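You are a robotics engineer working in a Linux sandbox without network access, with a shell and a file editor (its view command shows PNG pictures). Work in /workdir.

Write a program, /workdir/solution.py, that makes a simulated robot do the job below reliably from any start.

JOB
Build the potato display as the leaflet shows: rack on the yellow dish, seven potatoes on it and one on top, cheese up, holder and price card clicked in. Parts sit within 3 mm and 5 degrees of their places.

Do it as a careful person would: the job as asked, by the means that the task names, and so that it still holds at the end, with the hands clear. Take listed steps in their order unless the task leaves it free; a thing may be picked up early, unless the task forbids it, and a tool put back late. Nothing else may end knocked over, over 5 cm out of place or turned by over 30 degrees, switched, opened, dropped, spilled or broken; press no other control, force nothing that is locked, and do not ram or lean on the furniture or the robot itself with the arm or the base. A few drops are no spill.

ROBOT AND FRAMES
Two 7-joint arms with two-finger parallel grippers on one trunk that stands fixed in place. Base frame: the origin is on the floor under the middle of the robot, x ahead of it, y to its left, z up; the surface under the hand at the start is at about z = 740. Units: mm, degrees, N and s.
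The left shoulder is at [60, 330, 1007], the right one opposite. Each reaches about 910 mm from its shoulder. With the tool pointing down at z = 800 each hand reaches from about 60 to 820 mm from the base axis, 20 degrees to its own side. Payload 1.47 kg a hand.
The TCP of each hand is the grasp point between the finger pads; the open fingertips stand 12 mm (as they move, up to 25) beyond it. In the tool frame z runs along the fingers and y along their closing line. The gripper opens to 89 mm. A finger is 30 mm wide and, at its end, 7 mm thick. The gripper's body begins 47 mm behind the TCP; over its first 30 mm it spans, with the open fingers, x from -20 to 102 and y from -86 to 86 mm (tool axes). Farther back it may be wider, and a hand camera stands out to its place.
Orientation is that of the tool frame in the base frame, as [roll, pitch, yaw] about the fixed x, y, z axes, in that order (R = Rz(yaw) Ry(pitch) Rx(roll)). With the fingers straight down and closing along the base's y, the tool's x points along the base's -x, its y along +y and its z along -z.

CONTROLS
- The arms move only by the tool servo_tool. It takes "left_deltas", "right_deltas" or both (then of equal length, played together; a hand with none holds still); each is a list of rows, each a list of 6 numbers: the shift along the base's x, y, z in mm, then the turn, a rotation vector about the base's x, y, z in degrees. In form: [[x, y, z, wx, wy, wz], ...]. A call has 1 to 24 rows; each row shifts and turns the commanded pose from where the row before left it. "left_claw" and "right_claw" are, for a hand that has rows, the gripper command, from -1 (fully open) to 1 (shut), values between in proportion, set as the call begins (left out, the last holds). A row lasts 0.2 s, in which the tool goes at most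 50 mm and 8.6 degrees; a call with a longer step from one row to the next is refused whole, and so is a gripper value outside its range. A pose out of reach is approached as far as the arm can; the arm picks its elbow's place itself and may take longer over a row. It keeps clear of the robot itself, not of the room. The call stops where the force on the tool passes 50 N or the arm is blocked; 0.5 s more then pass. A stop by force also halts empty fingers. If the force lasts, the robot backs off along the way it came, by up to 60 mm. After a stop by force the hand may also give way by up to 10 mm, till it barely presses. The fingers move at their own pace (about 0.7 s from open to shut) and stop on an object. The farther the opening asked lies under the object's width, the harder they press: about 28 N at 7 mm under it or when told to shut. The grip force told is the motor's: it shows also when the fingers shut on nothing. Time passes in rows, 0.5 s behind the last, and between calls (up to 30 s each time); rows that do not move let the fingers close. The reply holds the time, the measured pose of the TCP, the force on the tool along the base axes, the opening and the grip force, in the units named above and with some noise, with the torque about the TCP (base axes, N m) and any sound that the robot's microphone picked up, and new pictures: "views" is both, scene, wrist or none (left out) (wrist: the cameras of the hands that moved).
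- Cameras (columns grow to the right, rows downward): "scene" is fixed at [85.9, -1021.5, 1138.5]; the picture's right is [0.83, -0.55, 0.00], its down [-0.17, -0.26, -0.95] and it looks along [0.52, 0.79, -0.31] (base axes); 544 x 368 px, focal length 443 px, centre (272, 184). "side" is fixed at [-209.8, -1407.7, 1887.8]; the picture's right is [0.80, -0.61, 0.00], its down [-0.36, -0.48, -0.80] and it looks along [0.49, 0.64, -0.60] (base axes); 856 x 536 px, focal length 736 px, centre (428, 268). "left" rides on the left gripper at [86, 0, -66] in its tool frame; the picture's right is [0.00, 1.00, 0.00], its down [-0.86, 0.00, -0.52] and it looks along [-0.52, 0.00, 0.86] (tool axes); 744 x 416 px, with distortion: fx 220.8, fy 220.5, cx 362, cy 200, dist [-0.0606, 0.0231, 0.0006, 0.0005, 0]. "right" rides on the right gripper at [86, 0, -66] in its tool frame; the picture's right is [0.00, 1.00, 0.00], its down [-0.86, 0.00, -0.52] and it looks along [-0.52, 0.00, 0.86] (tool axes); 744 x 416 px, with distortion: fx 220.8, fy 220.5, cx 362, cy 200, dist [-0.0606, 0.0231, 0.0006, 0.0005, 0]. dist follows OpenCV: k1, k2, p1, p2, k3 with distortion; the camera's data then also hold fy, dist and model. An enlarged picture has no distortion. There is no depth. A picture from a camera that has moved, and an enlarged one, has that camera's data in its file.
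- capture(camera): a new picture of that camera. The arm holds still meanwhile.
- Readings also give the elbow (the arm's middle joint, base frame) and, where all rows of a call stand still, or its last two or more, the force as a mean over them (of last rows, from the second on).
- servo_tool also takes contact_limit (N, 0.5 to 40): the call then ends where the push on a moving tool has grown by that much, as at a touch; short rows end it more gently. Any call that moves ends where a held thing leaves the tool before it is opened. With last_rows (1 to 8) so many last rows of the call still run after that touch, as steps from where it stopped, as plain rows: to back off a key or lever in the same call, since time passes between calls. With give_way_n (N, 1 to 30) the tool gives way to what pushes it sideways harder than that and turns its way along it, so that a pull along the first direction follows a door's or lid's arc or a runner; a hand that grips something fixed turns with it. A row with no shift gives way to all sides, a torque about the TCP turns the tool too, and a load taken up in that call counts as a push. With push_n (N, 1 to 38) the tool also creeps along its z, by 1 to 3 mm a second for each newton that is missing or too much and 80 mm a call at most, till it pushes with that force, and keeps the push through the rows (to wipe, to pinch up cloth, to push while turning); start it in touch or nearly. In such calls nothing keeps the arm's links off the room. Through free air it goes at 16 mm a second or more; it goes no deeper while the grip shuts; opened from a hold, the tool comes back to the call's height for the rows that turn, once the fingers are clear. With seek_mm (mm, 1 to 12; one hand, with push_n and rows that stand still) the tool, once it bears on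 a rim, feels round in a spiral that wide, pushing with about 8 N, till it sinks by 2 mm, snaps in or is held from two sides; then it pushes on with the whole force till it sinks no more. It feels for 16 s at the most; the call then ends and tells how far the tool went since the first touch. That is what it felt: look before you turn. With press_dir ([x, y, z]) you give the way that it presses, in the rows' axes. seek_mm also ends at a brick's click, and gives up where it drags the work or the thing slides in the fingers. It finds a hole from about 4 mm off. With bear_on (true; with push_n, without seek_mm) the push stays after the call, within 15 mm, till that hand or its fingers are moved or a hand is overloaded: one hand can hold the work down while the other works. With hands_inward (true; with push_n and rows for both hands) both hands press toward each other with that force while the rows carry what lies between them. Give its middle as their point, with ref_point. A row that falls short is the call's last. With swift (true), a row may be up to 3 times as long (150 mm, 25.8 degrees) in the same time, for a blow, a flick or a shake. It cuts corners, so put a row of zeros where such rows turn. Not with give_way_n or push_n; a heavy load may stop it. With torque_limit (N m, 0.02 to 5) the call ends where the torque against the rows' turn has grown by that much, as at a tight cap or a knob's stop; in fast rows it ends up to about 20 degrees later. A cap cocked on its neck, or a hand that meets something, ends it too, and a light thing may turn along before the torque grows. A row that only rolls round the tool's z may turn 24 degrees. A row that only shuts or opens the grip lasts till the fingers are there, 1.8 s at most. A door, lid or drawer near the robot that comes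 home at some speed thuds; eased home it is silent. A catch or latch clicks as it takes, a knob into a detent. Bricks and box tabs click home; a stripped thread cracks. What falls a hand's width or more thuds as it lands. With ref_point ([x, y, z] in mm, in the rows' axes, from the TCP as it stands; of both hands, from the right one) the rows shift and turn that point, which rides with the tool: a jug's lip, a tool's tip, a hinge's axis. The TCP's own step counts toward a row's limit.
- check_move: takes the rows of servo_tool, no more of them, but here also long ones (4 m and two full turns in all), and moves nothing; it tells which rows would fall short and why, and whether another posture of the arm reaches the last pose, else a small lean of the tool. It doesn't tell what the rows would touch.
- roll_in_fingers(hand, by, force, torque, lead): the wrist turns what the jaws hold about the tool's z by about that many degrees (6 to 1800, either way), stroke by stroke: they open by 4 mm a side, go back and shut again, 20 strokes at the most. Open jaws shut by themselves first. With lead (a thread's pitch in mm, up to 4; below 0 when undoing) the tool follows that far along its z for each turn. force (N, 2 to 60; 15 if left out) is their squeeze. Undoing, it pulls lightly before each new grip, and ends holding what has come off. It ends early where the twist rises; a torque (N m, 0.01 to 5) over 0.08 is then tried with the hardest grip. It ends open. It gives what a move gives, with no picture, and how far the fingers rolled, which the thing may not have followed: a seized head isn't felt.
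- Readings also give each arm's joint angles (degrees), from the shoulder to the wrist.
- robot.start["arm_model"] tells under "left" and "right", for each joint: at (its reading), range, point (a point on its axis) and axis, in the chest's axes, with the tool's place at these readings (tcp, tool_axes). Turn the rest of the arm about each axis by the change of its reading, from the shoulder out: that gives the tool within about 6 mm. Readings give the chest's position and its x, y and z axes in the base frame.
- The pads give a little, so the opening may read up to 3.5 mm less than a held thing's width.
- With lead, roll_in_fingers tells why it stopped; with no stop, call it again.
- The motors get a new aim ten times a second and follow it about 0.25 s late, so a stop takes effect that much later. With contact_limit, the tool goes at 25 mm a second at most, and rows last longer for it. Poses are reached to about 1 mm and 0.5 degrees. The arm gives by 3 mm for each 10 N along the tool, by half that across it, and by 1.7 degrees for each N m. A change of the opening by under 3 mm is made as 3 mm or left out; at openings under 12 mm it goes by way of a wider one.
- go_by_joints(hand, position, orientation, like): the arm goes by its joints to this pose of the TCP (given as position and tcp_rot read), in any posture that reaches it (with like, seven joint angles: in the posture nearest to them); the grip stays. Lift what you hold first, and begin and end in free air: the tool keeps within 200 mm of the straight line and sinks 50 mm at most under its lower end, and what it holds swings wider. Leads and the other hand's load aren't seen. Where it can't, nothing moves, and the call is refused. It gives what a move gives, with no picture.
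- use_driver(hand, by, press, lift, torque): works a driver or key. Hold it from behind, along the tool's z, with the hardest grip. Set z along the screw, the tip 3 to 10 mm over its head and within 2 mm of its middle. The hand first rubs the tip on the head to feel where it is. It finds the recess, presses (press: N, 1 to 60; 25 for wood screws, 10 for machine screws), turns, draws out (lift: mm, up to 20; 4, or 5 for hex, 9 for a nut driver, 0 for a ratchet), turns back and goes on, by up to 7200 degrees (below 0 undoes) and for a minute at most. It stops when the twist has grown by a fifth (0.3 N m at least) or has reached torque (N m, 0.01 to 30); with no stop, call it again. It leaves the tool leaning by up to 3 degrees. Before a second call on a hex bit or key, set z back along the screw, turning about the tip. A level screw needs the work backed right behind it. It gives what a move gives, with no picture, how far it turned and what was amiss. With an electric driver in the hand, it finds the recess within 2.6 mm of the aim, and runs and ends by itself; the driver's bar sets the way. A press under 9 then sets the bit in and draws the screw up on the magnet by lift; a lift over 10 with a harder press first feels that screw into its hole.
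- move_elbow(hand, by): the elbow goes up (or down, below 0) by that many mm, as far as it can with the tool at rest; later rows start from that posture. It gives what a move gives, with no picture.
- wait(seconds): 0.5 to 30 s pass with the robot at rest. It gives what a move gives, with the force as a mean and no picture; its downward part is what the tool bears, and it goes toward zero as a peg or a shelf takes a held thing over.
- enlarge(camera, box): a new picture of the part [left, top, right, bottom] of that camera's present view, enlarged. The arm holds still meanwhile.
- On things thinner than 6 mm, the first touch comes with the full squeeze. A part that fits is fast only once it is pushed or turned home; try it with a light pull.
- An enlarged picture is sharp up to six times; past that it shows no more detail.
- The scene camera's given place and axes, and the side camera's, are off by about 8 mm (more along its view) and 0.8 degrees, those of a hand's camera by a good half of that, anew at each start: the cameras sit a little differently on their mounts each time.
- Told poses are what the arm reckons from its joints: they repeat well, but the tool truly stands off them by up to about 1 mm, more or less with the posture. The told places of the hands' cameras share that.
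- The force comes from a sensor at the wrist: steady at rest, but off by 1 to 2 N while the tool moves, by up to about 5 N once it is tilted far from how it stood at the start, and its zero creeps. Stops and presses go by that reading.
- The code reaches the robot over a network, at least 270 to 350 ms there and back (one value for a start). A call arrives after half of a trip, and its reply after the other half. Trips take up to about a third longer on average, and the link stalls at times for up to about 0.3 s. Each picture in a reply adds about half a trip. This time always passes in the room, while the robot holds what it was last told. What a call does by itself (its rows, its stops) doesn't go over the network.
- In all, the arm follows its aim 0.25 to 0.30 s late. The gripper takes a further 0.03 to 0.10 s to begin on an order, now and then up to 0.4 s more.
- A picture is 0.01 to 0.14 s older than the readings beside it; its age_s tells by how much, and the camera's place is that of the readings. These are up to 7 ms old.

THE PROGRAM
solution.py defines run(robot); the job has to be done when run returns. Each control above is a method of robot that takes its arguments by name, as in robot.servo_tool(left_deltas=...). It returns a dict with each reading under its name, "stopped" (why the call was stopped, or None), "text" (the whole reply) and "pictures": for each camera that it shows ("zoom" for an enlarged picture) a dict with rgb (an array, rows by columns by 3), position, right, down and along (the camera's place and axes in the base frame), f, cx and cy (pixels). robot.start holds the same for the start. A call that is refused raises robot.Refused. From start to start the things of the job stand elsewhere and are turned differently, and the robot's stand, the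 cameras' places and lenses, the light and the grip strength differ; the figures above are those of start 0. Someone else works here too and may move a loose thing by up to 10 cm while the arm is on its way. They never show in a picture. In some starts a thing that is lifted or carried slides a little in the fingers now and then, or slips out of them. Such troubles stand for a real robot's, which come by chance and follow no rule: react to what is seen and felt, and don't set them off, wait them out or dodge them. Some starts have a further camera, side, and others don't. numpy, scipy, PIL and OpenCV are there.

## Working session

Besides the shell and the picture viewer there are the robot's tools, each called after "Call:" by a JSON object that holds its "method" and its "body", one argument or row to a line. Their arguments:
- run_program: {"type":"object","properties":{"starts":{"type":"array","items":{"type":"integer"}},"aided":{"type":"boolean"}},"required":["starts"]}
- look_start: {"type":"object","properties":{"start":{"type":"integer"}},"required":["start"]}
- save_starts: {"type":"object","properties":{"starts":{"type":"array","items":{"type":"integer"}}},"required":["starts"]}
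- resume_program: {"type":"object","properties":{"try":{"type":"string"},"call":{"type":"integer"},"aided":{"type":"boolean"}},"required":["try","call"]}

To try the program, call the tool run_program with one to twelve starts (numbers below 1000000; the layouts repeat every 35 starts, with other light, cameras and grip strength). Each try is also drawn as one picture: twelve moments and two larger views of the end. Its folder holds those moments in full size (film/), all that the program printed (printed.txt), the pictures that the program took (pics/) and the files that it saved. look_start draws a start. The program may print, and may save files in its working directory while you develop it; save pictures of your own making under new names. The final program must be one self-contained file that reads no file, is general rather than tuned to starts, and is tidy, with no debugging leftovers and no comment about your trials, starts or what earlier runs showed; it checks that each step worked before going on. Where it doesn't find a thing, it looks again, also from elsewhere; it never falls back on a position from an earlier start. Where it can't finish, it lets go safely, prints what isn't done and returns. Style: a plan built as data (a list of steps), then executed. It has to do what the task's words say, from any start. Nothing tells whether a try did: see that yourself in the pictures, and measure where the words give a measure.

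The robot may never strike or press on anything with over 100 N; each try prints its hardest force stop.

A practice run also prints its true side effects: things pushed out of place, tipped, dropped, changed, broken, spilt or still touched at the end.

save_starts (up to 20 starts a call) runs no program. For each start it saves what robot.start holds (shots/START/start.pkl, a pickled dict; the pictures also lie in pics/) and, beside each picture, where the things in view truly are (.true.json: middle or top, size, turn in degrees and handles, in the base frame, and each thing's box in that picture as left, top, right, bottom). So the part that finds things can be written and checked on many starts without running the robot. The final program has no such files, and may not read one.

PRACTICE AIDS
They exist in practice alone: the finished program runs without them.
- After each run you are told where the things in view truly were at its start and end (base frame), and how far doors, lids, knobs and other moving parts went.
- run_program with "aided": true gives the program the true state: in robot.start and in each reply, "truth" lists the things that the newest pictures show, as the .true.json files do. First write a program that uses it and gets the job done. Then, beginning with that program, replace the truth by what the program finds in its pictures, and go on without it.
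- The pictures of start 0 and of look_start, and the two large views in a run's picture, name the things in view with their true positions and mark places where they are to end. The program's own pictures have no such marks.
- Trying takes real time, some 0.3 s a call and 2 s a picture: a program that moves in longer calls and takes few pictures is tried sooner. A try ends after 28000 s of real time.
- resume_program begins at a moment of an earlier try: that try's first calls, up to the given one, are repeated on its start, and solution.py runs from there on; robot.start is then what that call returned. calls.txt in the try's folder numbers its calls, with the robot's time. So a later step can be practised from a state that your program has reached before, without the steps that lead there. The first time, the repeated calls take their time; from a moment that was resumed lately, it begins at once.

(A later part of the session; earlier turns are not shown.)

```bash
cd /workdir/dev; cat p0_head.py p4_sign.py p7_plan.py
```

```text
"""Builds the potato display: rack on the dish, seven potatoes and one on top, holder and price card clicked in.

Everything is measured with the hand cameras, by fitting the parts' shapes to enlarged pictures. The right hand builds;
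the left one hands over potatoes that lie too far off and watches the card go in. PLAN, at the end, lists the steps.
Poses are 4 x 4 matrices in the base frame; lengths are in millimetres, angles in degrees.
"""
import collections
import contextlib
import itertools

import cv2
import numpy as np
from numpy.linalg import inv, norm
from scipy.ndimage import gaussian_filter1d
from scipy.optimize import least_squares
from scipy.spatial import cKDTree
from scipy.spatial.transform import Rotation

# The herb specks on a potato's cheese, in the axes that the potato has on the leaflet.
SPECKS = np.array([
    (-29.10, -10.43, 1.13), (-26.98, 4.61, -0.56), (-26.58, 1.42, -0.73), (-25.06, 10.02, -0.39),
    (-23.79, -14.21, -0.33), (-22.75, 10.89, -1.10), (-19.91, 16.21, 0.17), (-19.79, -10.53, -1.53),
    (-17.23, 1.25, -0.74), (-15.44, -18.29, -0.93), (-14.97, 5.33, -0.46), (-12.78, 13.59, -1.05),
    (-11.20, -21.28, 0.15), (-11.20, 17.04, 0.01), (-10.70, 3.22, -0.03), (-6.97, 11.25, -0.71),
    (-6.20, 7.87, 0.52), (-5.82, -12.51, -0.35), (-5.22, 12.42, -0.90), (-4.94, -7.53, 0.06),
    (-4.85, 10.79, -0.65), (-2.39, 18.46, -0.55), (-0.99, 16.00, -1.09), (-0.22, 13.31, -0.98),
    (3.14, -12.67, 0.07), (5.49, 18.26, -0.58), (6.74, -20.35, 0.75), (8.40, -6.05, 0.48),
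    (10.96, 1.68, 0.94), (11.10, -1.01, 0.80), (11.66, -9.02, 0.01), (13.59, 11.51, -0.50),
    (15.22, -5.07, 0.64), (15.99, 2.47, 0.85), (18.25, 7.62, 0.10), (18.57, -6.66, 0.48),
    (20.98, -9.88, 1.74), (23.60, -6.00, 1.64), (27.82, 0.50, 1.50),
])

POTATO_GRIP, POTATO_HALF, POTATO_Z = (-0.7, -1.6, -5), (33.5, 26.5), 784.5

# Where the leaflet puts each potato's cheese, in the rack's axes (y toward the holder's socket).
PLACES = {
    'back right': (48, 70, 40.5), 'back left': (-48, 70, 40.5),
    'right': (77, 0, 40.5), 'middle': (0, 0, 40.5), 'left': (-77, 0, 40.5),
    'front right': (48, -70, 40.5), 'front left': (-48, -70, 40.5),
    'top': (0, 0, 80.5),
}

# The parts' shapes in their own axes (a box is its lowest and highest corner), and their heights on the table.
TABLE_MIDDLE, TABLE_HALF, TABLE_Z = (600, -200), (420, 660), 740
DISH_HALF, SQUARENESS, RIM_Z = 135, 3.2, 811
RACK_HALF, PITCH, RACK_Z = 117.5, 235 / 19, 760
SOCKET = np.array([0, 108, 24])
BLOCK, BLOCK_Z = ((-115, -22, -28), (115, 22, 0)), 768
BAR = (-48.5, -4.5, 115), (48.5, 4.5, 131)
BAR_FRONT = (-48.5, -4.5, 115), (48.5, -4.2, 131)
STEM = (-6, -1.5, 0), (6, 1.5, 115)
CARD = (-45, -1, 0), (45, 1, 70)

# How far to the right of the tray's middle the leaflet may reach.
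LEAFLET_SPAN = 405

# The arms: shoulders, the wrist joint's offset beside and behind the TCP, and how far that joint goes from the shoulder.
SHOULDERS = {'left': (60, 330, 1007), 'right': (60, -330, 1007)}
WRIST = (76, 247)
REACH, EASY_REACH = 630, 555
LEVEL_POSTURE = (-103, 21, 0, 126, 48, 115, 113)
OPEN, HOOK_REACH = 88.7, 112
CAMERA_CORNERS = [(102, -25, -47), (102, 25, -47)]

# Balls (x, y, z, radius) that cover the hand and what it has to keep clear of.
HAND_BALLS = [(0, 55, -55, 32), (0, -55, -55, 32), (0, 0, -70, 40), (86, 0, -66, 25), (-35, 0, -115, 32),
              (0, 0, -150, 42), (0, 0, -200, 42), (0, 0, -260, 45)]
RACK_BALLS = [(117, 0, 15, 22), (-117, 0, 15, 22), (0, 108, 15, 12)]
SIGN_BALLS = [(x, 108, z, 8) for x in (-45, 0, 45) for z in (120, 155, 185)]
BLOCK_BALLS = [(x, 0, -22, 25) for x in range(-100, 101, 25)] + [(x, 0, 33, 18) for x in (28, 58, 88)]

# Where the cameras look from: over the table (with the hand's tilt), for the tray, and from the tray's middle.
VIEWPOINTS = [((600, -380, 1220), 26), ((680, -400, 1200), 15), ((580, -540, 1160), 10), ((620, -200, 1200), 20)]
LOOKOUTS = [(540, 150, 1130), (600, 60, 1100), (480, 260, 1130)]
TRAY_VIEWS = [(-45, 0, 430), (-170, -90, 400), (-130, 90, 400)]

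# Facing, tilt, distance and sidestep of the views of one potato that calibrate a camera.
CALIBRATION_VIEWS = [(-80, 0, 150, 0), (0, 20, 190, 90), (0, 20, 280, 0), (0, 20, 190, -90), (80, 0, 150, 0)]

# Spots that are searched for room: for a potato (from the tray's middle), the holder, and a hand at the table's edge.
FREE_SPOTS = [*itertools.product((-88, -44, 0), (-75, -37, 0, 37)),
              *itertools.product((-215, -265), (-60, -20, -100, 20, -140, 60))]
OPEN_GROUND = list(itertools.product(range(400, 601, 40), (-590, -540, -640)))
FREE_EDGE, EDGE_VIEW = (230, -635), (300, -635, 1020)

AXES = ('x', 'y', 'z', 'roll', 'pitch', 'yaw')
FLAT, UPRIGHT = ('x', 'y', 'yaw'), ('x', 'z', 'pitch')
ATTEMPTS = 6


# ---------------------------------------------------------------- seeing the block, the holder and the card

HOLDER_STAND, CARD_STAND = level(-57.5, 0, -22), level(57.5, 0, -22)
HOLDER_LYING = frame(turn('x', -88.5)) @ level(0, 0, -123)
CARD_LYING = frame(turn('x', -90)) @ level(0, 0, -35, 180)
CARD_FACE = frame(turn('x', 90), (0, 0, 32))
CARD_CORNERS = np.array([(-45, 35, 0), (45, 35, 0), (45, -35, 0), (-45, -35, 0)], float)


def silhouette(box, eye, spacing=4):
    """The outline of a box (lowest and highest corner) as seen from a point; the box lies on the same side all round."""
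    box, edges = np.array(box, float), []
    for axis, side in itertools.product(range(3), (0, 1)):
        if (eye[axis] - box[side, axis]) * (2 * side - 1) > 0:
            corners = [np.roll((side, u, v), axis) for u, v in ((0, 0), (1, 0), (1, 1), (0, 1))][::2 * side - 1]
            edges += loop(np.array([box[corner, range(3)] for corner in corners]))
    pairs = [(tuple(a), tuple(b)) for a, b in edges]
    return outline([(a, b) for a, b in pairs if (b, a) not in pairs], spacing)


def hidden(points, box, eye):
    """Which points lie behind a box as seen from a point."""
    with np.errstate(divide='ignore'):
        cuts = (np.array(box, float)[:, None] - eye) / (points[:, :3] - eye)
    enter, leave = cuts.min(0).max(1), cuts.max(0).min(1)
    return (enter < leave) & (enter < 1)


def eye_in(view, pose):
    return apply(inv(pose), view.pose[:3, 3])


def block_model(view, pose):
    return silhouette(BLOCK, eye_in(view, pose), 6)


def bar_model(view, pose, lowest=0, box=BAR):
    """The bar's outline above a height; its short ends, which tell where it lies lengthwise, count threefold."""
    edges = silhouette(box, eye_in(view, pose), 3)
    return np.repeat(edges, np.where(np.abs(edges[:, 3]) < 0.5, 3, 1) * (edges[:, 2] >= lowest), 0)


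def tip_model(view, pose):
    edges = silhouette(STEM, eye_in(view, pose), 1)
    return edges[edges[:, 2] < 4]


def holder_model(view, pose, lowest, box=BAR):
    """The bar's outline, and that of the stem above a height, which runs the other way as the stem is the lighter."""
    eye = eye_in(view, pose)
    bar, stem = bar_model(view, pose, 0, box), silhouette(STEM, eye, 2.5)
    stem = stem[(stem[:, 2] >= lowest) & (stem[:, 2] < STEM[1][2] - 2) & ~hidden(stem, BAR, eye)]
    return np.r_[bar * (1, 1, 1, -1, -1, -1), stem]


def card_model(view, pose, lowest):
    edges = silhouette(CARD, eye_in(view, pose), 3)
    return edges[edges[:, 2] >= lowest]


def see_card_at_bar(view, holder, guesses, heights):
    """The pose of a card in the plane of the holder's bar, going by its edges between two heights; or None."""
    likely = guesses[len(guesses) // 2]
    corners = view.project(apply(holder, list(itertools.product(*zip(*BAR)))))
    cv2.fillConvexPoly(view.rgb, cv2.convexHull(corners.astype(np.int32)), (np.nan,) * 3)
    edges = card_model(view, likely, heights[0])
    look = view, edges[edges[:, 2] < heights[1]], likeness(view, likely @ CARD_FACE, (32, 12))
    return see_outline([look], guesses, UPRIGHT, least=0.6)


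def spot_block(view):
    """Rough poses of wooden oblongs of the block's size, likeliest first."""
    wood, yaws, scores = table_map(view, np.clip(woodiness(view.rgb), 0, 70), BLOCK_Z - 7, 4), range(-174, 1, 6), []
    for yaw in yaws:
        x, y = np.abs(stencil_axes(160, 4, yaw)) - np.reshape(BLOCK[1][:2], (2, 1, 1))
        inner, outer = (x < -5) & (y < -4), (x < 35) & (y < 34) & ((x > 9) | (y > 14))
        scores.append(np.nan_to_num(stand_out(wood, inner, outer), nan=-1))
    return [level(*table_point(row, column, 4), BLOCK_Z, yaws[np.argmax(scores, 0)[row, column]])
            for value, row, column in peaks(np.max(scores, 0), 8, 30) if value > 12]


def beyond_block(block, points):
    """Level distance of points from the block."""
    return norm(np.maximum(np.abs(apply(inv(block), points)[..., :2]) - BLOCK[1][:2], 0), axis=-1)


def see_block(view, guess):
    guesses = nearby(guess, x=(28, 4), y=(28, 4), yaw=(12, 3))
    return see_outline([(view, block_model(view, guess), woodiness)], guesses, FLAT, gap=3, least=0.4)


def see_standing_holder(view, block):
    guess = block @ HOLDER_STAND
    guesses = nearby(guess, x=(6, 1.5), y=(6, 1.5), yaw=(8, 4))
    return see_outline([(view, holder_model(view, guess, 26), lightness)], guesses, FLAT)


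def see_set_holder(view, seat):
    """The holder near its seat, going by the black top of its bar; or None."""
    looks, light = [(view, bar_model(view, seat, BAR[1][2]), blackness(view))], view.rgb.max(-1)
    holder = see_outline(looks, nearby(seat, x=(4, 2), y=(8, 2), z=(12, 3)), FLAT + ('z',))
    top = view.plan(light, (seat if holder is None else holder) @ level(0, 0, BAR[1][2]), (40, 2), 1)
    return holder if np.median(top) < 0.6 * np.median(light) else None


def see_standing_card(view, block):
    """The card as it stands in its slot, square or askew; or None."""
    guess = block @ CARD_STAND
    looks = [(view, card_model(view, guess, 26), lightness)]
    card = see_outline(looks, nearby(guess, x=(6, 1.5), y=(6, 1.5), yaw=(8, 4)), FLAT, least=0.7)
    if card is None:
        guesses = nearby(guess @ level(0, 0, 50), x=(36, 3), z=(15, 3), pitch=(30, 6))
        card = see_outline(looks, [pose @ level(0, 0, -35) for pose in guesses], ('y',) + UPRIGHT, least=0.7)
    wood, face = (np.median(view.plan(woodiness(view.rgb), plane, (30, 12), 2)) for plane in (
        block @ HOLDER_STAND @ level(0, 0, 22), (guess if card is None else card) @ frame(turn('x', 90), (0, 0, 50))))
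    return card if face < wood - 18 else None


# ---------------------------------------------------------------- seeing a fallen holder or card

def spot_holder(view):
    """Rough poses of black oblongs of the size of the holder's bar."""
    light = table_map(view, view.rgb.max(-1), TABLE_Z + 5, 2).T
    dark = (light < 0.5 * np.nanmedian(light)).astype(np.uint8)
    contours = cv2.findContours(dark, cv2.RETR_LIST, cv2.CHAIN_APPROX_SIMPLE)[0]
    return [level(*table_point(*middle, 2), TABLE_Z + 5, angle + 90 * np.argmax(size))
            for middle, size, angle in map(cv2.minAreaRect, contours) if 38 < max(size) < 60 and 3 < min(size) < 16]


def see_lying_holder(view, guess, block):
    """The pose of the bar of a fallen holder: z leaves its upper face, and y runs from the tip to the bar."""
    eye, black, stances = view.pose[:3, 3], blackness(view, 0.28), [(0, 0)]
    if beyond_block(block, guess[:3, 3]) < 130:
        stances += [(0, -16), (0, -32), (0, -46), (0, -58), (14, 6), (28, 0), (28, 16), (45, 25)]
    for (rise, slope), yaw in itertools.product(stances, (0, 180)):
        start = shifted(guess, *(eye - guess[:3, 3]) * rise / (eye[2] - guess[2, 3])) @ twist((0, 0, 0, 0, 0, yaw))
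        lying = twist((0, 0, 0, slope, 0, 0)) @ HOLDER_LYING
        edges = holder_model(view, start @ lying, 40)
        looks = [(view, edges[edges[:, 2] < 113], lightness), (view, bar_model(view, start @ lying), black)]
        guesses = [pose @ lying for pose in nearby(start, x=(12, 3), y=(12, 3), yaw=(12, 3))]
        holder = see_outline(looks, guesses, AXES, least=0.82)
        if holder is not None:
            return holder @ inv(HOLDER_LYING)
    return None


def card_poses(view, hull):
    """Ways that a card may lie to show as a convex outline, each after its misfit: flat, or as its corners tell."""
    middle, size, angle = cv2.minAreaRect(view.on_plane(view.rays(hull), level(0, 0, TABLE_Z + 2)).astype(np.float32))
    yield norm(np.sort(size) - (70, 90)) / 6, level(*middle, TABLE_Z + 2, angle + 90 * np.argmax(size))
    corners = cv2.approxPolyDP(hull, 0.04 * cv2.arcLength(hull, True), True)
    for points in (CARD_CORNERS, np.roll(CARD_CORNERS, 1, 0)) if len(corners) == 4 else ():
        plain = (view.rays(corners) @ view.pose[:3, :3])[:, :2].copy()
        _, turns, shifts, errors = cv2.solvePnPGeneric(points, plain, np.eye(3), None, flags=cv2.SOLVEPNP_IPPE)
        for spin, shift, error in zip(turns, shifts, errors.ravel()):
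            pose = view.pose @ frame(cv2.Rodrigues(spin)[0], shift.ravel())
            yield error * norm(shift) + 20 * abs(apply(pose, points)[:, 2].min() - TABLE_Z) / norm(shift), pose


def may_lie(card, block):
    """Whether a card can rest so: about flat, or leaning on the block."""
    return tilt_of(card) < (55 if beyond_block(block, card[:3, 3]) < 55 else 15)


def spot_cards(view, block):
    """Rough poses of light things of the card's size that rest on the table or the block, best fit first."""
    light, fits = cv2.GaussianBlur(lightness(view.rgb), (0, 0), 1), []
    for rise in (12, 24, 36, 48):
        mask = cv2.morphologyEx((light > np.median(light) + rise).astype(np.uint8), cv2.MORPH_CLOSE, np.ones((5, 5)))
        hulls = map(cv2.convexHull, cv2.findContours(mask, cv2.RETR_LIST, cv2.CHAIN_APPROX_SIMPLE)[0])
        fits += [fit for hull in hulls if cv2.contourArea(hull) > 200 for fit in card_poses(view, hull)]
    return [pose for misfit, pose in sorted(fits, key=lambda fit: fit[0]) if misfit < 4 and may_lie(pose, block)]


def see_lying_card(view, guess, block):
    """The pose of the middle of a fallen card: z leaves its upper face, and y runs toward its title."""
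    for start in [pose @ CARD_LYING for pose in spot_cards(view, block) if apart(pose, guess) < 90][:6]:
        look = view, card_model(view, start, 0), lightness
        card = see_outline([look], nearby(start, x=(4, 4), z=(4, 4)), AXES, least=0.7)
        if card is not None and may_lie(card @ inv(CARD_LYING), block):
            ends = [card @ inv(CARD_LYING) @ level(0, 0, 0, yaw) for yaw in (0, 180)]
            return min(ends, key=lambda end: view.plan(lightness(view.rgb), end @ level(0, 26, 0), (25, 3), 0.5).mean())
    return None


def see_table_edge(view):
    """A pose on the table's front edge where a level hand has room beside the robot's stand; x points inward."""
    edges = outline([((0, 50, 0), (0, -50, 0))], 3)
    guesses = nearby(level(*FREE_EDGE, TABLE_Z), x=(100, 2))
    return see_outline([(view, edges, lightness)], guesses, ('x', 'yaw'), gap=3, least=0.7)


# ---------------------------------------------------------------- the plan

Step = collections.namedtuple('Step', 'name check action details tidying', defaults=((), False))

LOWER_PLACES = [name for name in PLACES if name != 'top']
PLAN = [
    Step('potatoes found', Job.tray_known, Job.look_for_tray),
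    *(Step(f'{name} camera calibrated', Job.camera_known, Job.calibrate, (name,)) for name in ('left', 'right')),
    Step('dish within reach', Job.dish_in_reach, Job.draw_dish),
    Step('rack on the dish', Job.rack_sits, Job.set_rack),
    Step('block within reach', Job.block_in_reach, Job.draw_block),
    *(Step(f'{name} potato on the rack', Job.potato_sits, Job.set_potato, (name,)) for name in LOWER_PLACES),
    *(Step(f'{name} potato still in place', Job.potato_sits, Job.set_potato, (name,)) for name in LOWER_PLACES[:-1]),
    Step('potato on top', Job.potato_sits, Job.set_potato, ('top',)),
    Step('block still within reach', Job.block_in_reach, Job.draw_block),
    Step('holder clicked in', Job.holder_sits, Job.set_holder),
    Step('price card clicked in', Job.card_sits, Job.set_card),
    Step('block back in its place', Job.block_back, Job.return_block, tidying=True),
    Step('dish back in its place', Job.dish_back, Job.return_dish, tidying=True),
    Step('hands clear', Job.hands_clear, Job.clear_hands, tidying=True),
]


def carry_out(job, step, troubles):
    """Acts and checks until a step has worked or its attempts are spent."""
    for attempt in range(ATTEMPTS + 1):
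        job.attempt = max(0, attempt - 1)
        try:
            if step.check(job, *step.details):
                return True
            if attempt < ATTEMPTS:
                step.action(job, *step.details)
        except troubles as trouble:
            print(f'{step.name}: {trouble}')
            with contextlib.suppress(*troubles):
                job.recover()
    with contextlib.suppress(*troubles):
        job.recover(for_good=True)
    return False


def run(robot):
    job, troubles, undone = Job(robot), (Trouble, robot.Refused, ValueError, cv2.error), []
    for step in PLAN:
        if (undone and not step.tidying) or not carry_out(job, step, troubles):
            undone.append(step.name)
    print('Not done: ' + '; '.join(undone) if undone else 'The potato display is built.')
```

View /workdir/runs/067_start313/film.png

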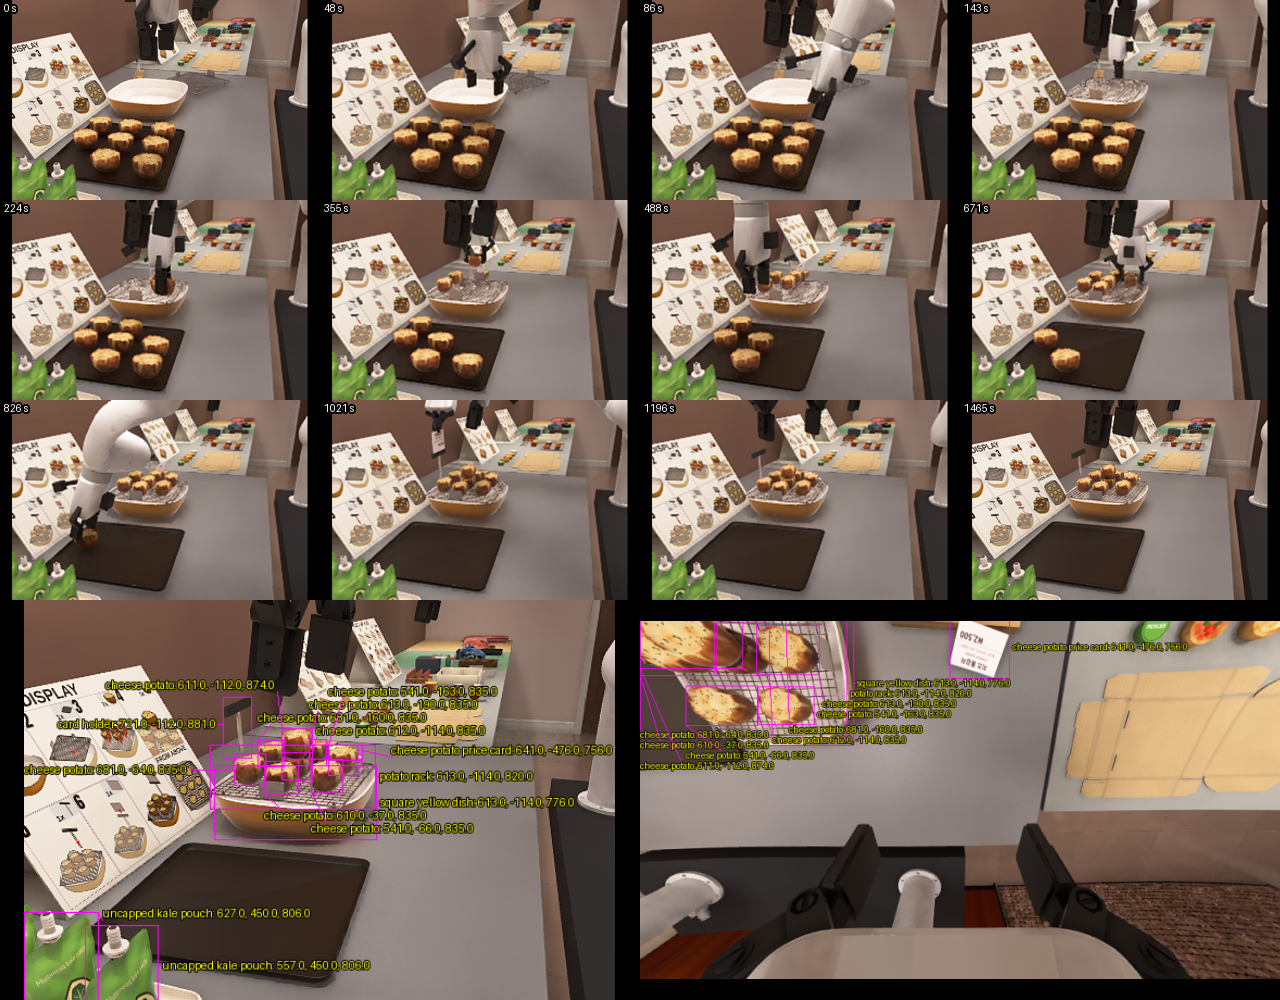

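```bash
cd /workdir/runs/067_start313; wc -l calls.txt; awk 'NR>=700 && NR<=850' calls.txt | cut -c1-230; ls pics | grep png | awk -F_ '$1>=700' | tr '\n' ' '
```

```text
952 calls.txt
700 1038.8 s servo_tool
701 1040.5 s servo_tool
702 1043.1 s servo_tool
703 1044.4 s servo_tool
704 1046.1 s servo_tool
705 1047.2 s servo_tool
706 1047.5 s enlarge
707 1053.4 s servo_tool
708 1055.1 s servo_tool
709 1056.5 s servo_tool
710 1058.2 s servo_tool
711 1061.5 s servo_tool
712 1062.6 s servo_tool
713 1062.9 s enlarge
714 1064.8 s servo_tool
715 1065.9 s servo_tool
716 1066.2 s capture
717 1068.1 s servo_tool
718 1069.2 s servo_tool
719 1069.5 s enlarge
720 1072.8 s servo_tool
721 1074.5 s servo_tool
722 1075.5 s servo_tool
723 1075.9 s capture
724 1077.2 s servo_tool
725 1078.3 s servo_tool
726 1079.4 s servo_tool
727 1080.8 s servo_tool
728 1081.8 s servo_tool
729 1083.1 s servo_tool
730 1084.4 s servo_tool
731 1086.2 s servo_tool
732 1087.5 s servo_tool
733 1090.8 s servo_tool
734 1096.6 s servo_tool
735 1099.1 s servo_tool
736 1101.0 s servo_tool
737 1101.4 s enlarge
738 1107.3 s servo_tool
739 1109.0 s servo_tool
740 1111.3 s servo_tool
741 1112.4 s servo_tool
742 1112.8 s enlarge
743 1114.7 s servo_tool
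744 1115.8 s servo_tool
745 1116.2 s enlarge
746 1120.3 s servo_tool
747 1122.8 s servo_tool
748 1123.8 s servo_tool
749 1124.2 s capture
750 1125.5 s servo_tool
751 1126.6 s servo_tool
752 1127.7 s servo_tool
753 1129.0 s servo_tool
754 1130.0 s servo_tool
755 1131.3 s servo_tool
756 1133.2 s servo_tool
757 1134.5 s servo_tool
758 1137.8 s servo_tool
759 1143.5 s servo_tool
760 1145.2 s servo_tool
761 1146.3 s servo_tool
762 1146.6 s enlarge
763 1152.5 s servo_tool
764 1154.2 s servo_tool
765 1156.5 s servo_tool
766 1157.7 s servo_tool
767 1158.1 s enlarge
768 1160.0 s servo_tool
769 1161.1 s servo_tool
770 1161.4 s enlarge
771 1164.7 s servo_tool
772 1166.5 s servo_tool
773 1167.5 s servo_tool
774 1167.9 s capture
775 1169.2 s servo_tool
776 1170.2 s servo_tool
777 1171.3 s servo_tool
778 1172.6 s servo_tool
779 1173.7 s servo_tool
780 1175.0 s servo_tool
781 1176.9 s servo_tool
782 1178.1 s servo_tool
783 1181.4 s servo_tool
784 1187.1 s servo_tool
785 1188.8 s servo_tool
786 1189.8 s servo_tool
787 1190.2 s enlarge
788 1196.1 s servo_tool
789 1197.8 s servo_tool
790 1199.4 s servo_tool
791 1200.5 s servo_tool
792 1200.8 s enlarge
793 1203.5 s servo_tool
794 1204.6 s servo_tool
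795 1205.0 s enlarge
796 1208.4 s servo_tool
797 1210.1 s servo_tool
798 1211.2 s servo_tool
799 1211.5 s capture
800 1212.9 s servo_tool
801 1214.0 s servo_tool
802 1215.1 s servo_tool
803 1216.4 s servo_tool
804 1217.5 s servo_tool
805 1219.0 s servo_tool
806 1220.9 s servo_tool
807 1222.2 s servo_tool
808 1225.5 s servo_tool
809 1231.3 s servo_tool
810 1233.0 s servo_tool
811 1234.1 s servo_tool
812 1234.4 s enlarge
813 1240.4 s servo_tool
814 1242.1 s servo_tool
815 1243.5 s servo_tool
816 1244.6 s servo_tool
817 1245.0 s enlarge
818 1246.9 s servo_tool
819 1247.9 s servo_tool
820 1248.3 s enlarge
821 1252.4 s servo_tool
822 1254.1 s servo_tool
823 1256.0 s servo_tool
824 1256.3 s capture
825 1257.6 s servo_tool
826 1258.7 s servo_tool
827 1259.8 s servo_tool
828 1261.1 s servo_tool
829 1262.2 s servo_tool
830 1263.4 s servo_tool
831 1265.3 s servo_tool
832 1266.6 s servo_tool
833 1269.1 s servo_tool
834 1274.9 s servo_tool
835 1276.8 s servo_tool
836 1277.9 s servo_tool
837 1278.2 s enlarge
838 1279.6 s servo_tool
839 1280.6 s servo_tool
840 1281.7 s servo_tool
841 1283.0 s servo_tool
842 1284.1 s servo_tool
843 1285.1 s servo_tool
844 1286.2 s servo_tool
845 1287.5 s servo_tool
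846 1293.2 s servo_tool
847 1294.8 s servo_tool
848 1296.3 s servo_tool
849 1297.4 s servo_tool
850 1297.7 s enlarge
700_right.png 702_zoom.png 711_right.png 720_zoom.png 723_zoom.png 726_zoom.png 731_right.png 749_zoom.png 764_zoom.png 771_zoom.png 774_right.png 777_zoom.png 782_right.png 796_zoom.png 801_zoom.png 804_zoom.png 808_right.png 822_zoom.png 827_zoom.png 830_zoom.png 834_right.png 847_zoom.png 853_zoom.png 856_zoom.png 860_right.png 873_zoom.png 878_zoom.png 881_zoom.png 885_right.png 899_zoom.png 912_zoom.png 926_zoom.png 941_zoom.png 955_zoom.png 969_zoom.png 984_zoom.png 998_zoom.png 
```

```bash
cd /workdir/dev; cat p5_hand.py p5_moves.py
```

```text
# ---------------------------------------------------------------- the hands

class Trouble(Exception):
    """Something did not go as it should."""


def need(value, complaint):
    """Passes a result on, unless it is missing or false."""
    if value is None or value is False or value is np.False_:
        raise Trouble(complaint)
    return value


def tool(point, facing, tilt=0):
    """A tool pose: its camera's side faces that way, and its fingers lean that way from straight down."""
    return frame(turn('z', facing) @ turn('y', -tilt) @ np.diag([1.0, -1.0, -1.0]), point)


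def facing_of(pose):
    return np.degrees(np.arctan2(pose[1, 0] + pose[0, 1], pose[0, 0] - pose[1, 1]))


class Hand:
    """One arm with its gripper, its camera and what it holds."""

    def __init__(self, robot, name):
        self.robot, self.name, self.reply = robot, name, robot.start
        self.aim = self.pose
        model = robot.start['arm_model'][name]
        self.shoulder_sense = np.sign(model['axis'][0][2])
        self.wrist_sense = np.sign(np.dot(model['axis'][6], model['tool_axes'][2]))
        self.shoulder = np.array(SHOULDERS[name], float)
        self.lens = View(robot.start['pictures'][name])
        self.camera = inv(self.pose) @ self.lens.told
        self.mount = np.eye(4)
        self.load = self.source = self.load_width = None
        self.heard_snap = False

    def read(self, key):
        return self.reply[self.name + '_' + key]

    @property
    def pose(self):
        return frame(Rotation.from_euler('xyz', self.read('tcp_rot'), degrees=True).as_matrix(), self.read('position'))

    @property
    def holds(self):
        return self.load is not None and 0.85 * self.load_width - 0.6 < self.read('width') < self.load_width + 12

    @property
    def twist(self):
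        """How far the upper arm is turned about its length, or the forearm beyond what a leaning hand needs."""
        angles = np.abs(self.read('joint angles'))
        return max(angles[2], angles[4] - 30)

    def bearing(self, pose):
        x, y = pose[:2, 3] - self.shoulder[:2]
        return np.degrees(np.arctan2(y, x))

    def wrist_turn(self, pose):
        return abs(wrap(self.bearing(pose) - facing_of(pose)))

    def stretch(self, pose):
        """How far the wrist joint is from the shoulder at a tool pose."""
        offset = apply(inv(pose), self.shoulder) + (0, 0, WRIST[1])
        return np.hypot(offset[2], norm(offset[:2]) - WRIST[0])

    def clearance(self, pose, balls):
        """How far the hand and its wrist stay from some balls (rows of x, y, z and radius) at a tool pose."""
        toward = apply(inv(pose), self.shoulder)[:2]
        body = np.array(HAND_BALLS + [(*(WRIST[0] * toward / norm(toward)), -WRIST[1], 65)])
        return (norm(apply(pose, body[:, :3])[:, None] - balls[:, :3], axis=-1) - body[:, 3:] - balls[:, 3]).min()

    def easiest(self, poses, ease=EASY_REACH):
        """The first pose that is reached with ease, else the one that stretches the arm least."""
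        return min(poses, key=lambda pose: max(ease, self.stretch(pose)))

    def send(self, rows, width=None, **options):
        if width is not None:
            options[self.name + '_claw'] = float(np.clip(1 - 2 * width / OPEN, -1, 1))
        self.reply = self.robot.servo_tool(**{self.name + '_deltas': np.array(rows, float).tolist()}, **options)
        self.heard_snap = self.heard_snap or 'snap' in self.reply['text']
        if self.reply['stopped']:
            self.aim = self.pose
        return not self.reply['stopped']

    def path(self, goal, step, spin, pivot):
        """Poses from the present aim to the goal: the pivot goes straight, the wrist the way that its range allows."""
        swing = wrap(facing_of(goal) - facing_of(self.aim))
        wrist = self.wrist_sense * self.read('joint angles')[6] + wrap(self.bearing(goal) - self.bearing(self.aim))
        if abs(wrist - swing) > 165 and abs(swing) > 20:
            swing = min(swing, swing - np.sign(swing) * 360, key=lambda s: abs(wrist - s))
        axes = self.aim[:3, :3]
        lean = Rotation.from_matrix(turn('z', -swing) @ goal[:3, :3] @ axes.T).as_rotvec(degrees=True)
        start, end = apply(self.aim, pivot), apply(goal, pivot)
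        count = int(np.ceil(max(1, norm(end - start) / step, (abs(swing) + norm(lean)) / spin)))
        return [frame(turn('z', swing * part) @ Rotation.from_rotvec(lean * part, degrees=True).as_matrix() @ axes,
                      start + (end - start) * part) @ frame(origin=-np.array(pivot, float))
                for part in np.linspace(0, 1, count + 1)[1:]]

    def follow(self, poses, **options):
        """Goes through poses, a row for each; False where the arm was stopped."""
        rows = [[*(b[:3, 3] - a[:3, 3]), *Rotation.from_matrix(b[:3, :3] @ a[:3, :3].T).as_rotvec(degrees=True)]
                for a, b in zip([self.aim] + poses, poses)]
        if not all(self.send(rows[k:k + 24], **options) for k in range(0, len(rows), 24)):
            return False
        self.aim = poses[-1]
        return True

    def push(self, goal, step, force, **options):
        """Goes slowly toward a pose; False where it met that much resistance first."""
        need('leant on' not in self.reply['text'], f'the {self.name} arm touches something')
        return self.follow(self.path(goal, step, 2, (0, 0, 0)), contact_limit=force, **options)

    def go(self, goal, step=40, spin=8, pivot=(0, 0, 0), **options):
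        """Goes straight to a pose in free air."""
        for _ in range(3):
            need(self.follow(self.path(goal, step, spin, pivot), **options), f'the {self.name} hand was stopped')
            for _ in range(2):
                if norm(self.pose[:3, 3] - goal[:3, 3]) < 5 and angle_between(self.pose, goal) < 3:
                    return
                need(norm(self.read('contact_force')) < 15, f'the {self.name} hand has met something')
                self.pause()
            self.aim = self.pose
        raise Trouble(f'the {self.name} hand cannot get to where it should')

    def under(self, pose, height):
        """A pose raised to a height, or as far toward it as the arm reaches."""
        raised = [shifted(pose, z=rise) for rise in np.arange(height - pose[2, 3], 0, -10)]
        return self.easiest(raised + [pose], REACH)

    def rise(self, height, **options):
        if self.aim[2, 3] < height - 2:
            self.go(self.under(self.aim, height), **options)

    def drawn_in(self, pose, way):
        """A pose brought that much nearer to the shoulder."""
        return shifted(pose, *turn('z', self.bearing(pose)) @ (-way, 0, 0))

    def in_reach(self, pose):
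        """A pose drawn in toward the shoulder as far as the arm's reach asks."""
        return self.easiest([self.drawn_in(pose, way) for way in range(0, 150, 5)], REACH)

    def aloft(self, pose, height):
        """A pose that is at least at a height, drawn in as far as the arm's reach asks there."""
        return self.in_reach(shifted(pose, z=max(0, height - pose[2, 3])))

    def travel(self, goal, height, **options):
        """Goes up to a height, across, and down to the goal; nearer the shoulder where that way is out of reach."""
        self.rise(height, step=25)
        if self.aim[2, 3] < height - 20:
            self.go(self.aloft(self.aim, height), step=25)
        over = self.under(goal, height)
        stops = [self.aloft(goal, height), over] if over[2, 3] < height - 20 else [over]
        excess = max(map(self.stretch, self.path(stops[0], 40, 8, (0, 0, 0)))) - REACH - 12
        if excess > 0:
            stops = [self.drawn_in(pose, excess + 5) for pose in (self.aim, stops[0])] + stops
        for pose in stops:
            self.go(pose, **options)
        if self.aim[2, 3] > goal[2, 3]:
            self.go(goal, step=25)

    def withdraw(self, height):
        """Draws back along the fingers and up to a height, coming in toward the shoulder where reach asks for it."""
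        back = self.aim @ level(0, 0, -30 if self.aim[2, 3] < height else 0)
        for pose in (self.in_reach(back), self.aloft(back, height)):
            self.go(pose, step=15)

    def settle(self, goal):
        """Goes to a pose close by and takes out what the arm is off."""
        for _ in range(3):
            self.go(goal, step=10, spin=2)
            self.pause()
            if norm(self.pose[:3, 3] - goal[:3, 3]) < 0.4 and angle_between(self.pose, goal) < 0.25:
                break
            self.aim = self.pose

    def swing(self, goal, like=None):
        """Goes to a pose by the joints; unless a posture is given, the elbow ends over the line from shoulder to hand."""
        bearing = self.bearing(goal)
        wrist = self.wrist_sense * wrap(bearing - facing_of(goal))
        like = like or (self.shoulder_sense * bearing, -20, 0, 125, 0, 70, wrist)
        angles = Rotation.from_matrix(goal[:3, :3]).as_euler('xyz', degrees=True)
        self.reply = self.robot.go_by_joints(hand=self.name, position=goal[:3, 3].tolist(), orientation=angles.tolist(),
                                             like=[float(angle) for angle in like])
        self.aim = self.pose

    def pause(self):
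        self.send([[0] * 6])

    def ease_off(self):
        """Stops aiming beyond where the hand is; an empty one also yields to what pushes it."""
        self.pause()
        self.aim, push = self.pose, np.array(self.read('contact_force'))
        if not self.holds and norm(push) > 10:
            self.follow([shifted(self.aim, *15 * push / norm(push))])

    def take(self, thing, least, most, name):
        """Shuts the fingers on a thing whose width lies between two bounds."""
        self.send([[0] * 6] * 2, width=max(0, least - 8))
        need(least < self.read('width') < most, f'the fingers did not close on the {name}')
        self.load, self.source, self.load_width = inv(self.pose) @ thing, thing, self.read('width')
        self.load[1, 3] = (inv(self.aim) @ thing)[1, 3]

    def let_go(self, width):
        self.send([[0] * 6] * 2, width=width)
        self.load = None

    def is_fast(self):
        """Eases off what is held and pulls lightly on it; True where it does not come along."""
        self.follow([shifted(self.aim, z=max(0, self.pose[2, 3] - self.aim[2, 3]))])
        start = self.aim
        if self.push(shifted(start, z=12), 1, 3) or not self.holds:
            return False
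        self.follow([start])
        return True

    def carrying_to(self, pose):
        """The tool pose that puts what is held at a pose."""
        return pose @ inv(self.load)

    def slid(self, shift, pitch):
        """Poses that what is held may have slid to between the pads; each range is a span and a step."""
        return [pose @ self.load for pose in nearby(self.pose, x=shift, z=shift, pitch=pitch)]

    def seen_holding(self, pose, name):
        self.load = inv(self.pose) @ need(pose, f'the {name} is not seen in the fingers')

    def eye_at(self, point, facing, tilt):
        """The tool pose that puts the camera at a point."""
        pose = tool((0, 0, 0), facing, tilt)
        return shifted(pose, *(np.array(point) - (pose @ self.camera)[:3, 3]))

    def eye_on(self, point, distance, facing, tilt):
        """The tool pose from which the camera looks at a point."""
        along = (tool((0, 0, 0), facing, tilt) @ self.camera)[:3, 2]
        return self.eye_at(np.array(point) - distance * along, facing, tilt)

    def eye_over(self, point, height):
        """A tool pose from which the camera sees a point from that far above, clear of the fingers."""
        poses = [self.eye_at(point + (height * np.tan(np.radians(17 - tilt)), 0, height), 0, tilt)
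                 for tilt in (0, 10, 20, 30)]
        return self.in_reach(self.easiest(poses))

    def picture(self):
        self.pause()
        return View(self.robot.capture(camera=self.name)['pictures'][self.name], self.mount)

    def close_up(self, point, half):
        """An enlarged picture of what lies within that many millimetres of a point."""
        self.pause()
        camera = self.pose @ self.camera @ self.mount
        corners = np.array(point) + half * np.r_[np.eye(3)[:2], -np.eye(3)[:2]] @ camera[:3, :3].T
        pixels = self.lens.project(corners, camera)
        size = np.array(self.lens.rgb.shape[1::-1])
        low = np.clip(pixels.min(0), 0, size - 60)
        high = np.clip(pixels.max(0), low + 60, size)
        box = [int(value) for value in (*low, *high)]
        return View(self.robot.enlarge(camera=self.name, box=box)['pictures']['zoom'], self.mount)


# ---------------------------------------------------------------- grips and ways of sliding things

RACK_SEAT, HOLDER_SEAT, CARD_SEAT = level(0, 0, 4), level(0, 107.5, 0), level(0, 0, 119)
BLOCK_ENDS = [(x, y, 0) for x in (-115, 115) for y in (-22, 22)]
ROUND_BLOCK = [(x, y, TABLE_Z - BLOCK_Z) for x in (-180, 180) for y in (-87, 87)]
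BLOCK_AND_HAND = outline(loop([(-115, 22, 0), (115, 22, 0), (115, -22, 0),
                               (86, -80, 0), (-86, -80, 0), (-115, -22, 0)]), 25)
BLOCK_GYRATION = 68
DRAW_GRIPS = [(30, 0), (45, 0), (60, 0), (60, 14), (60, -14)]
SQUARELY, ASLANT = np.linspace(-0.3, 0.3, 7), (0.5, 0.75, 1, 1.4, 2, 3, -0.5, -1)
Grip = collections.namedtuple('Grip', 'hand spin tilt width')
PARKING = {'left': tool((400, 400, 1080), 0, 10), 'right': tool((440, -420, 1080), 0, 10)}


def tab_grip(rack, tab, side):
    return rack @ tool((tab * RACK_HALF, 0, 30), side * 90)


def stands(potato):
    return tilt_of(potato) < 30


def stance(potato):
    """A level pose at a potato's grip point; x runs along the potato or, if it has fallen, the way its cheese looks."""
    heading = yaw_of(potato) if stands(potato) else np.degrees(np.arctan2(potato[1, 2], potato[0, 2]))
    return level(*apply(potato, POTATO_GRIP), heading)


def potato_grips(potato, left, right):
    """Ways to take a potato, the best first: hand, turn from the potato's stance, tilt and opening."""
    if stands(potato):
        ways = [(hand, spins, tilt, width) for spins, width in (((0, 180), 65), ((90, 270), 82), ((45, 135, 225, 315), 80))
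                for hand, tilt in ((right, 0), (left, 0), (left, 20), (right, 20), (left, 35))]
    else:
        holds = [(0, -10), (0, 10), (180, 0), (180, 25)] if tilt_of(potato) < 120 else [(0, -20)]
        ways = [(hand, (spin,), tilt, 86) for spin, tilt in holds for hand in (right, left)]
    for hand, spins, tilt, width in ways:
        for spin in sorted(spins, key=lambda spin: hand.wrist_turn(stance(potato) @ tool((0, 0, 0), spin))):
            yield Grip(hand, spin, tilt, width)


def clear_of(potatoes, points):
    """Whether all points lie a little outside the outlines of those potatoes that reach up to them."""
    return all(norm(apply(inv(stance(potato)), points)[:, :2] / POTATO_HALF, axis=1).min() > 1.12
               for potato in potatoes if potato[2, 3] > points[:, 2].min() - 20)


def stem_grip(holder, tilt=30, skew=0):
    return upright(holder) @ level(0, 0, 0, skew) @ tool((0, -8, 86), 90, tilt)


def backed_off(pose, back, up):
    """A tool pose moved away from what it faces, and raised."""
    return shifted(pose, *turn('z', facing_of(pose)) @ (-back, 0, up))


def past_bar(grip, skew):
    """From a grip on the stem, the pose at which the fingers pass the bar on their way up or down."""
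    return backed_off(grip, 31 + 0.7 * abs(skew), 13)


def card_grip(card, tilt):
    return card @ tool((0, 0, 73), 180, tilt)


def arc(start, end, stride):
    """Level poses after the start up to the end, every step like the one before, as a pushed thing goes."""
    gap = inv(start) @ end
    count = int(np.ceil(max(1, norm(gap[:2, 3]) / stride, abs(yaw_of(gap)) / 4)))
    spin = yaw_of(gap) / count
    shift = np.linalg.solve(sum(turn('z', spin * k) for k in range(count)), (*gap[:2, 3], 0))
    return [start @ np.linalg.matrix_power(level(*shift, spin), k + 1) for k in range(count)]


def plan_draw(block, in_reach, room_at, slips):
    """Where to draw the block to, on a short arc along which there is much room; a slip is a lengthwise share."""
    plans = []
    for slip, spin in itertools.product(slips, np.linspace(-3.5, 3.5, 15)):
        pose, room = block, 45
        for count in range(45):
            if in_reach(pose):
                plans.append((10 * count + 200 * abs(slip) + abs(spin) * count - 8 * room, pose))
                break
            pose = pose @ level(10 * slip, -10, 0, spin)
            room = min(room, room_at(pose))
            if room < 0:
                break
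    return min(plans, key=lambda plan: plan[0])[1] if plans else None


def plan_shove(hand, thing, home, fingertips, tilts):
    """Tool poses that push a thing away from the robot to its home, leaning no more than the arm's reach asks."""
    poses = [thing @ level(0, -14, 0), thing] + arc(thing, home, 6)
    first, last = (min(tilts, key=lambda tilt: max(REACH - 15, hand.stretch(pose @ tool(fingertips, 90, tilt))))
                   for pose in (poses[0], home))
    leans = np.linspace(first, max(first, last), len(poses))
    return [pose @ tool(fingertips, 90, tilt) for pose, tilt in zip(poses, leans)]


def shove_on_block(hand, block, home):
    return plan_shove(hand, block, home, (0, -40, -6), (10, 20, 30, 40, 50))


def drag_spots(block, home):
    """Spots along the block's top; first those that, dragged to their homes, leave the block turned most nearly right."""
    def turn_left(spot):
        way = apply(inv(block) @ home, spot)[1]
        return abs(yaw_of(inv(block) @ home) - np.degrees(spot[0] * way / (spot[0] ** 2 + BLOCK_GYRATION ** 2)))

    return sorted([(x, 0, 0) for x in range(-100, 101, 5)], key=turn_left)


def ring(centre, radius):
    return [centre + radius * turn('z', angle)[:, 0] for angle in range(0, 360, 30)]


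def plan_route(start, goal, corners, room_at):
    """The first stop on a short way to a goal that keeps out of tight places, by way of some corners if need be."""
    def toll(a, b):
        return norm(b - a) * np.mean(1 + (np.minimum(room_at(line(a, b, 25)), 0) / 8) ** 2)

    routes = [[start, *first, *stops, goal] for first in [()] + [(point,) for point in ring(start, 80)]
              for count in range(3) for stops in itertools.permutations(corners, count)]
    route = min(routes, key=lambda route: sum(map(toll, route, route[1:])) + 10 * len(route))
    return next((stop for stop in route[1:] if norm(stop - start) > 25), goal)


def fingertips_on(point, facing, tilt):
    """The tool pose at which nearly shut fingers touch a level face at a point."""
    return tool(point, facing, tilt) @ level(15 * np.sign(tilt), 0, -25)


def neck_grip(lying):
    """The grip on a lying holder's stem, just under the bar, from which it can be set in."""
    return upright(lying, TABLE_Z) @ fingertips_on((0, -18, 0), 90, -30)


def lying_grips(lying):
    """Grips on a lying holder's bar or stem that serve to carry it elsewhere, the more upright first."""
    holds = [((x, 0, 0), facing) for x in (-30, 30) for facing in (0, 180)]
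    holds += [((0, y, 0), facing) for y in (-30, -55) for facing in (90, -90)]
    return [fingertips_on((*apply(lying, point)[:2], TABLE_Z), yaw_of(lying) + facing, tilt)
            for tilt in (0, 20, 35, 50) for point, facing in holds]
```

```bash
cd /workdir/runs/067_start313; sed -n 640,702p calls.txt | cut -c1-200; ls pics | grep png | awk -F_ '$1>=660 && $1<=790' | tr '\n' ' '; cat /tmp/v.py
```

```text
640 944.7 s capture
641 946.3 s servo_tool
642 948.0 s servo_tool
643 949.1 s servo_tool
644 949.4 s capture
645 950.7 s servo_tool
646 951.0 s enlarge
647 953.2 s servo_tool
648 954.6 s servo_tool
649 955.7 s servo_tool
650 956.8 s servo_tool
651 957.9 s servo_tool
652 959.1 s servo_tool
653 960.2 s servo_tool
654 961.3 s servo_tool
655 961.6 s capture
656 967.6 s servo_tool
657 970.2 s servo_tool
658 971.9 s servo_tool
659 973.5 s servo_tool
660 975.2 s servo_tool
661 977.6 s servo_tool
662 979.4 s servo_tool
663 979.8 s enlarge
664 981.4 s servo_tool
665 982.5 s servo_tool
666 982.9 s enlarge
667 985.8 s servo_tool
668 986.9 s servo_tool
669 987.2 s enlarge
670 990.8 s servo_tool
671 992.1 s servo_tool
672 993.7 s servo_tool
673 994.7 s servo_tool
674 995.1 s capture
675 996.4 s servo_tool
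676 997.4 s servo_tool
677 998.5 s servo_tool
678 999.7 s servo_tool
679 1000.8 s servo_tool
680 1001.9 s servo_tool
681 1003.8 s servo_tool
682 1005.2 s servo_tool
683 1007.3 s servo_tool
684 1008.8 s servo_tool
685 1011.7 s servo_tool
686 1014.0 s servo_tool
687 1015.0 s servo_tool
688 1020.7 s servo_tool
689 1022.4 s servo_tool
690 1023.4 s servo_tool
691 1023.7 s enlarge
692 1025.1 s servo_tool
693 1026.2 s servo_tool
694 1027.4 s servo_tool
695 1028.6 s servo_tool
696 1029.7 s servo_tool
697 1030.8 s servo_tool
698 1034.1 s servo_tool
699 1037.0 s servo_tool
700 1038.8 s servo_tool
701 1040.5 s servo_tool
702 1043.1 s servo_tool
660_zoom.png 662_zoom.png 665_zoom.png 668_zoom.png 671_zoom.png 676_right.png 685_right.png 687_zoom.png 696_right.png 700_right.png 702_zoom.png 711_right.png 720_zoom.png 723_zoom.png 726_zoom.png 731_right.png 749_zoom.png 764_zoom.png 771_zoom.png 774_right.png 777_zoom.png 782_right.png import sys,cv2,numpy as np
ims=[cv2.imread(f) for f in sys.argv[2:]]
ims=[cv2.resize(i,(int(i.shape[1]*400/i.shape[0]),400)) for i in ims]
rows=[];k=int(sys.argv[1])
for a in range(0,len(ims),k): rows.append(np.hstack(ims[a:a+k]))
w=max(r.shape[1] for r in rows)
cv2.imwrite('/tmp/v.png',np.vstack([np.pad(r,((0,0),(0,w-r.shape[1]),(0,0))) for r in rows]))
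```

```bash
cd /workdir/runs/067_start313/pics; python3 /tmp/v.py 3 702_zoom.png 711_right.png 720_zoom.png 723_zoom.png 726_zoom.png 731_right.png 749_zoom.png 764_zoom.png 771_zoom.png 774_right.png 777_zoom.png 782_right.png
```

```text
(no output)
```

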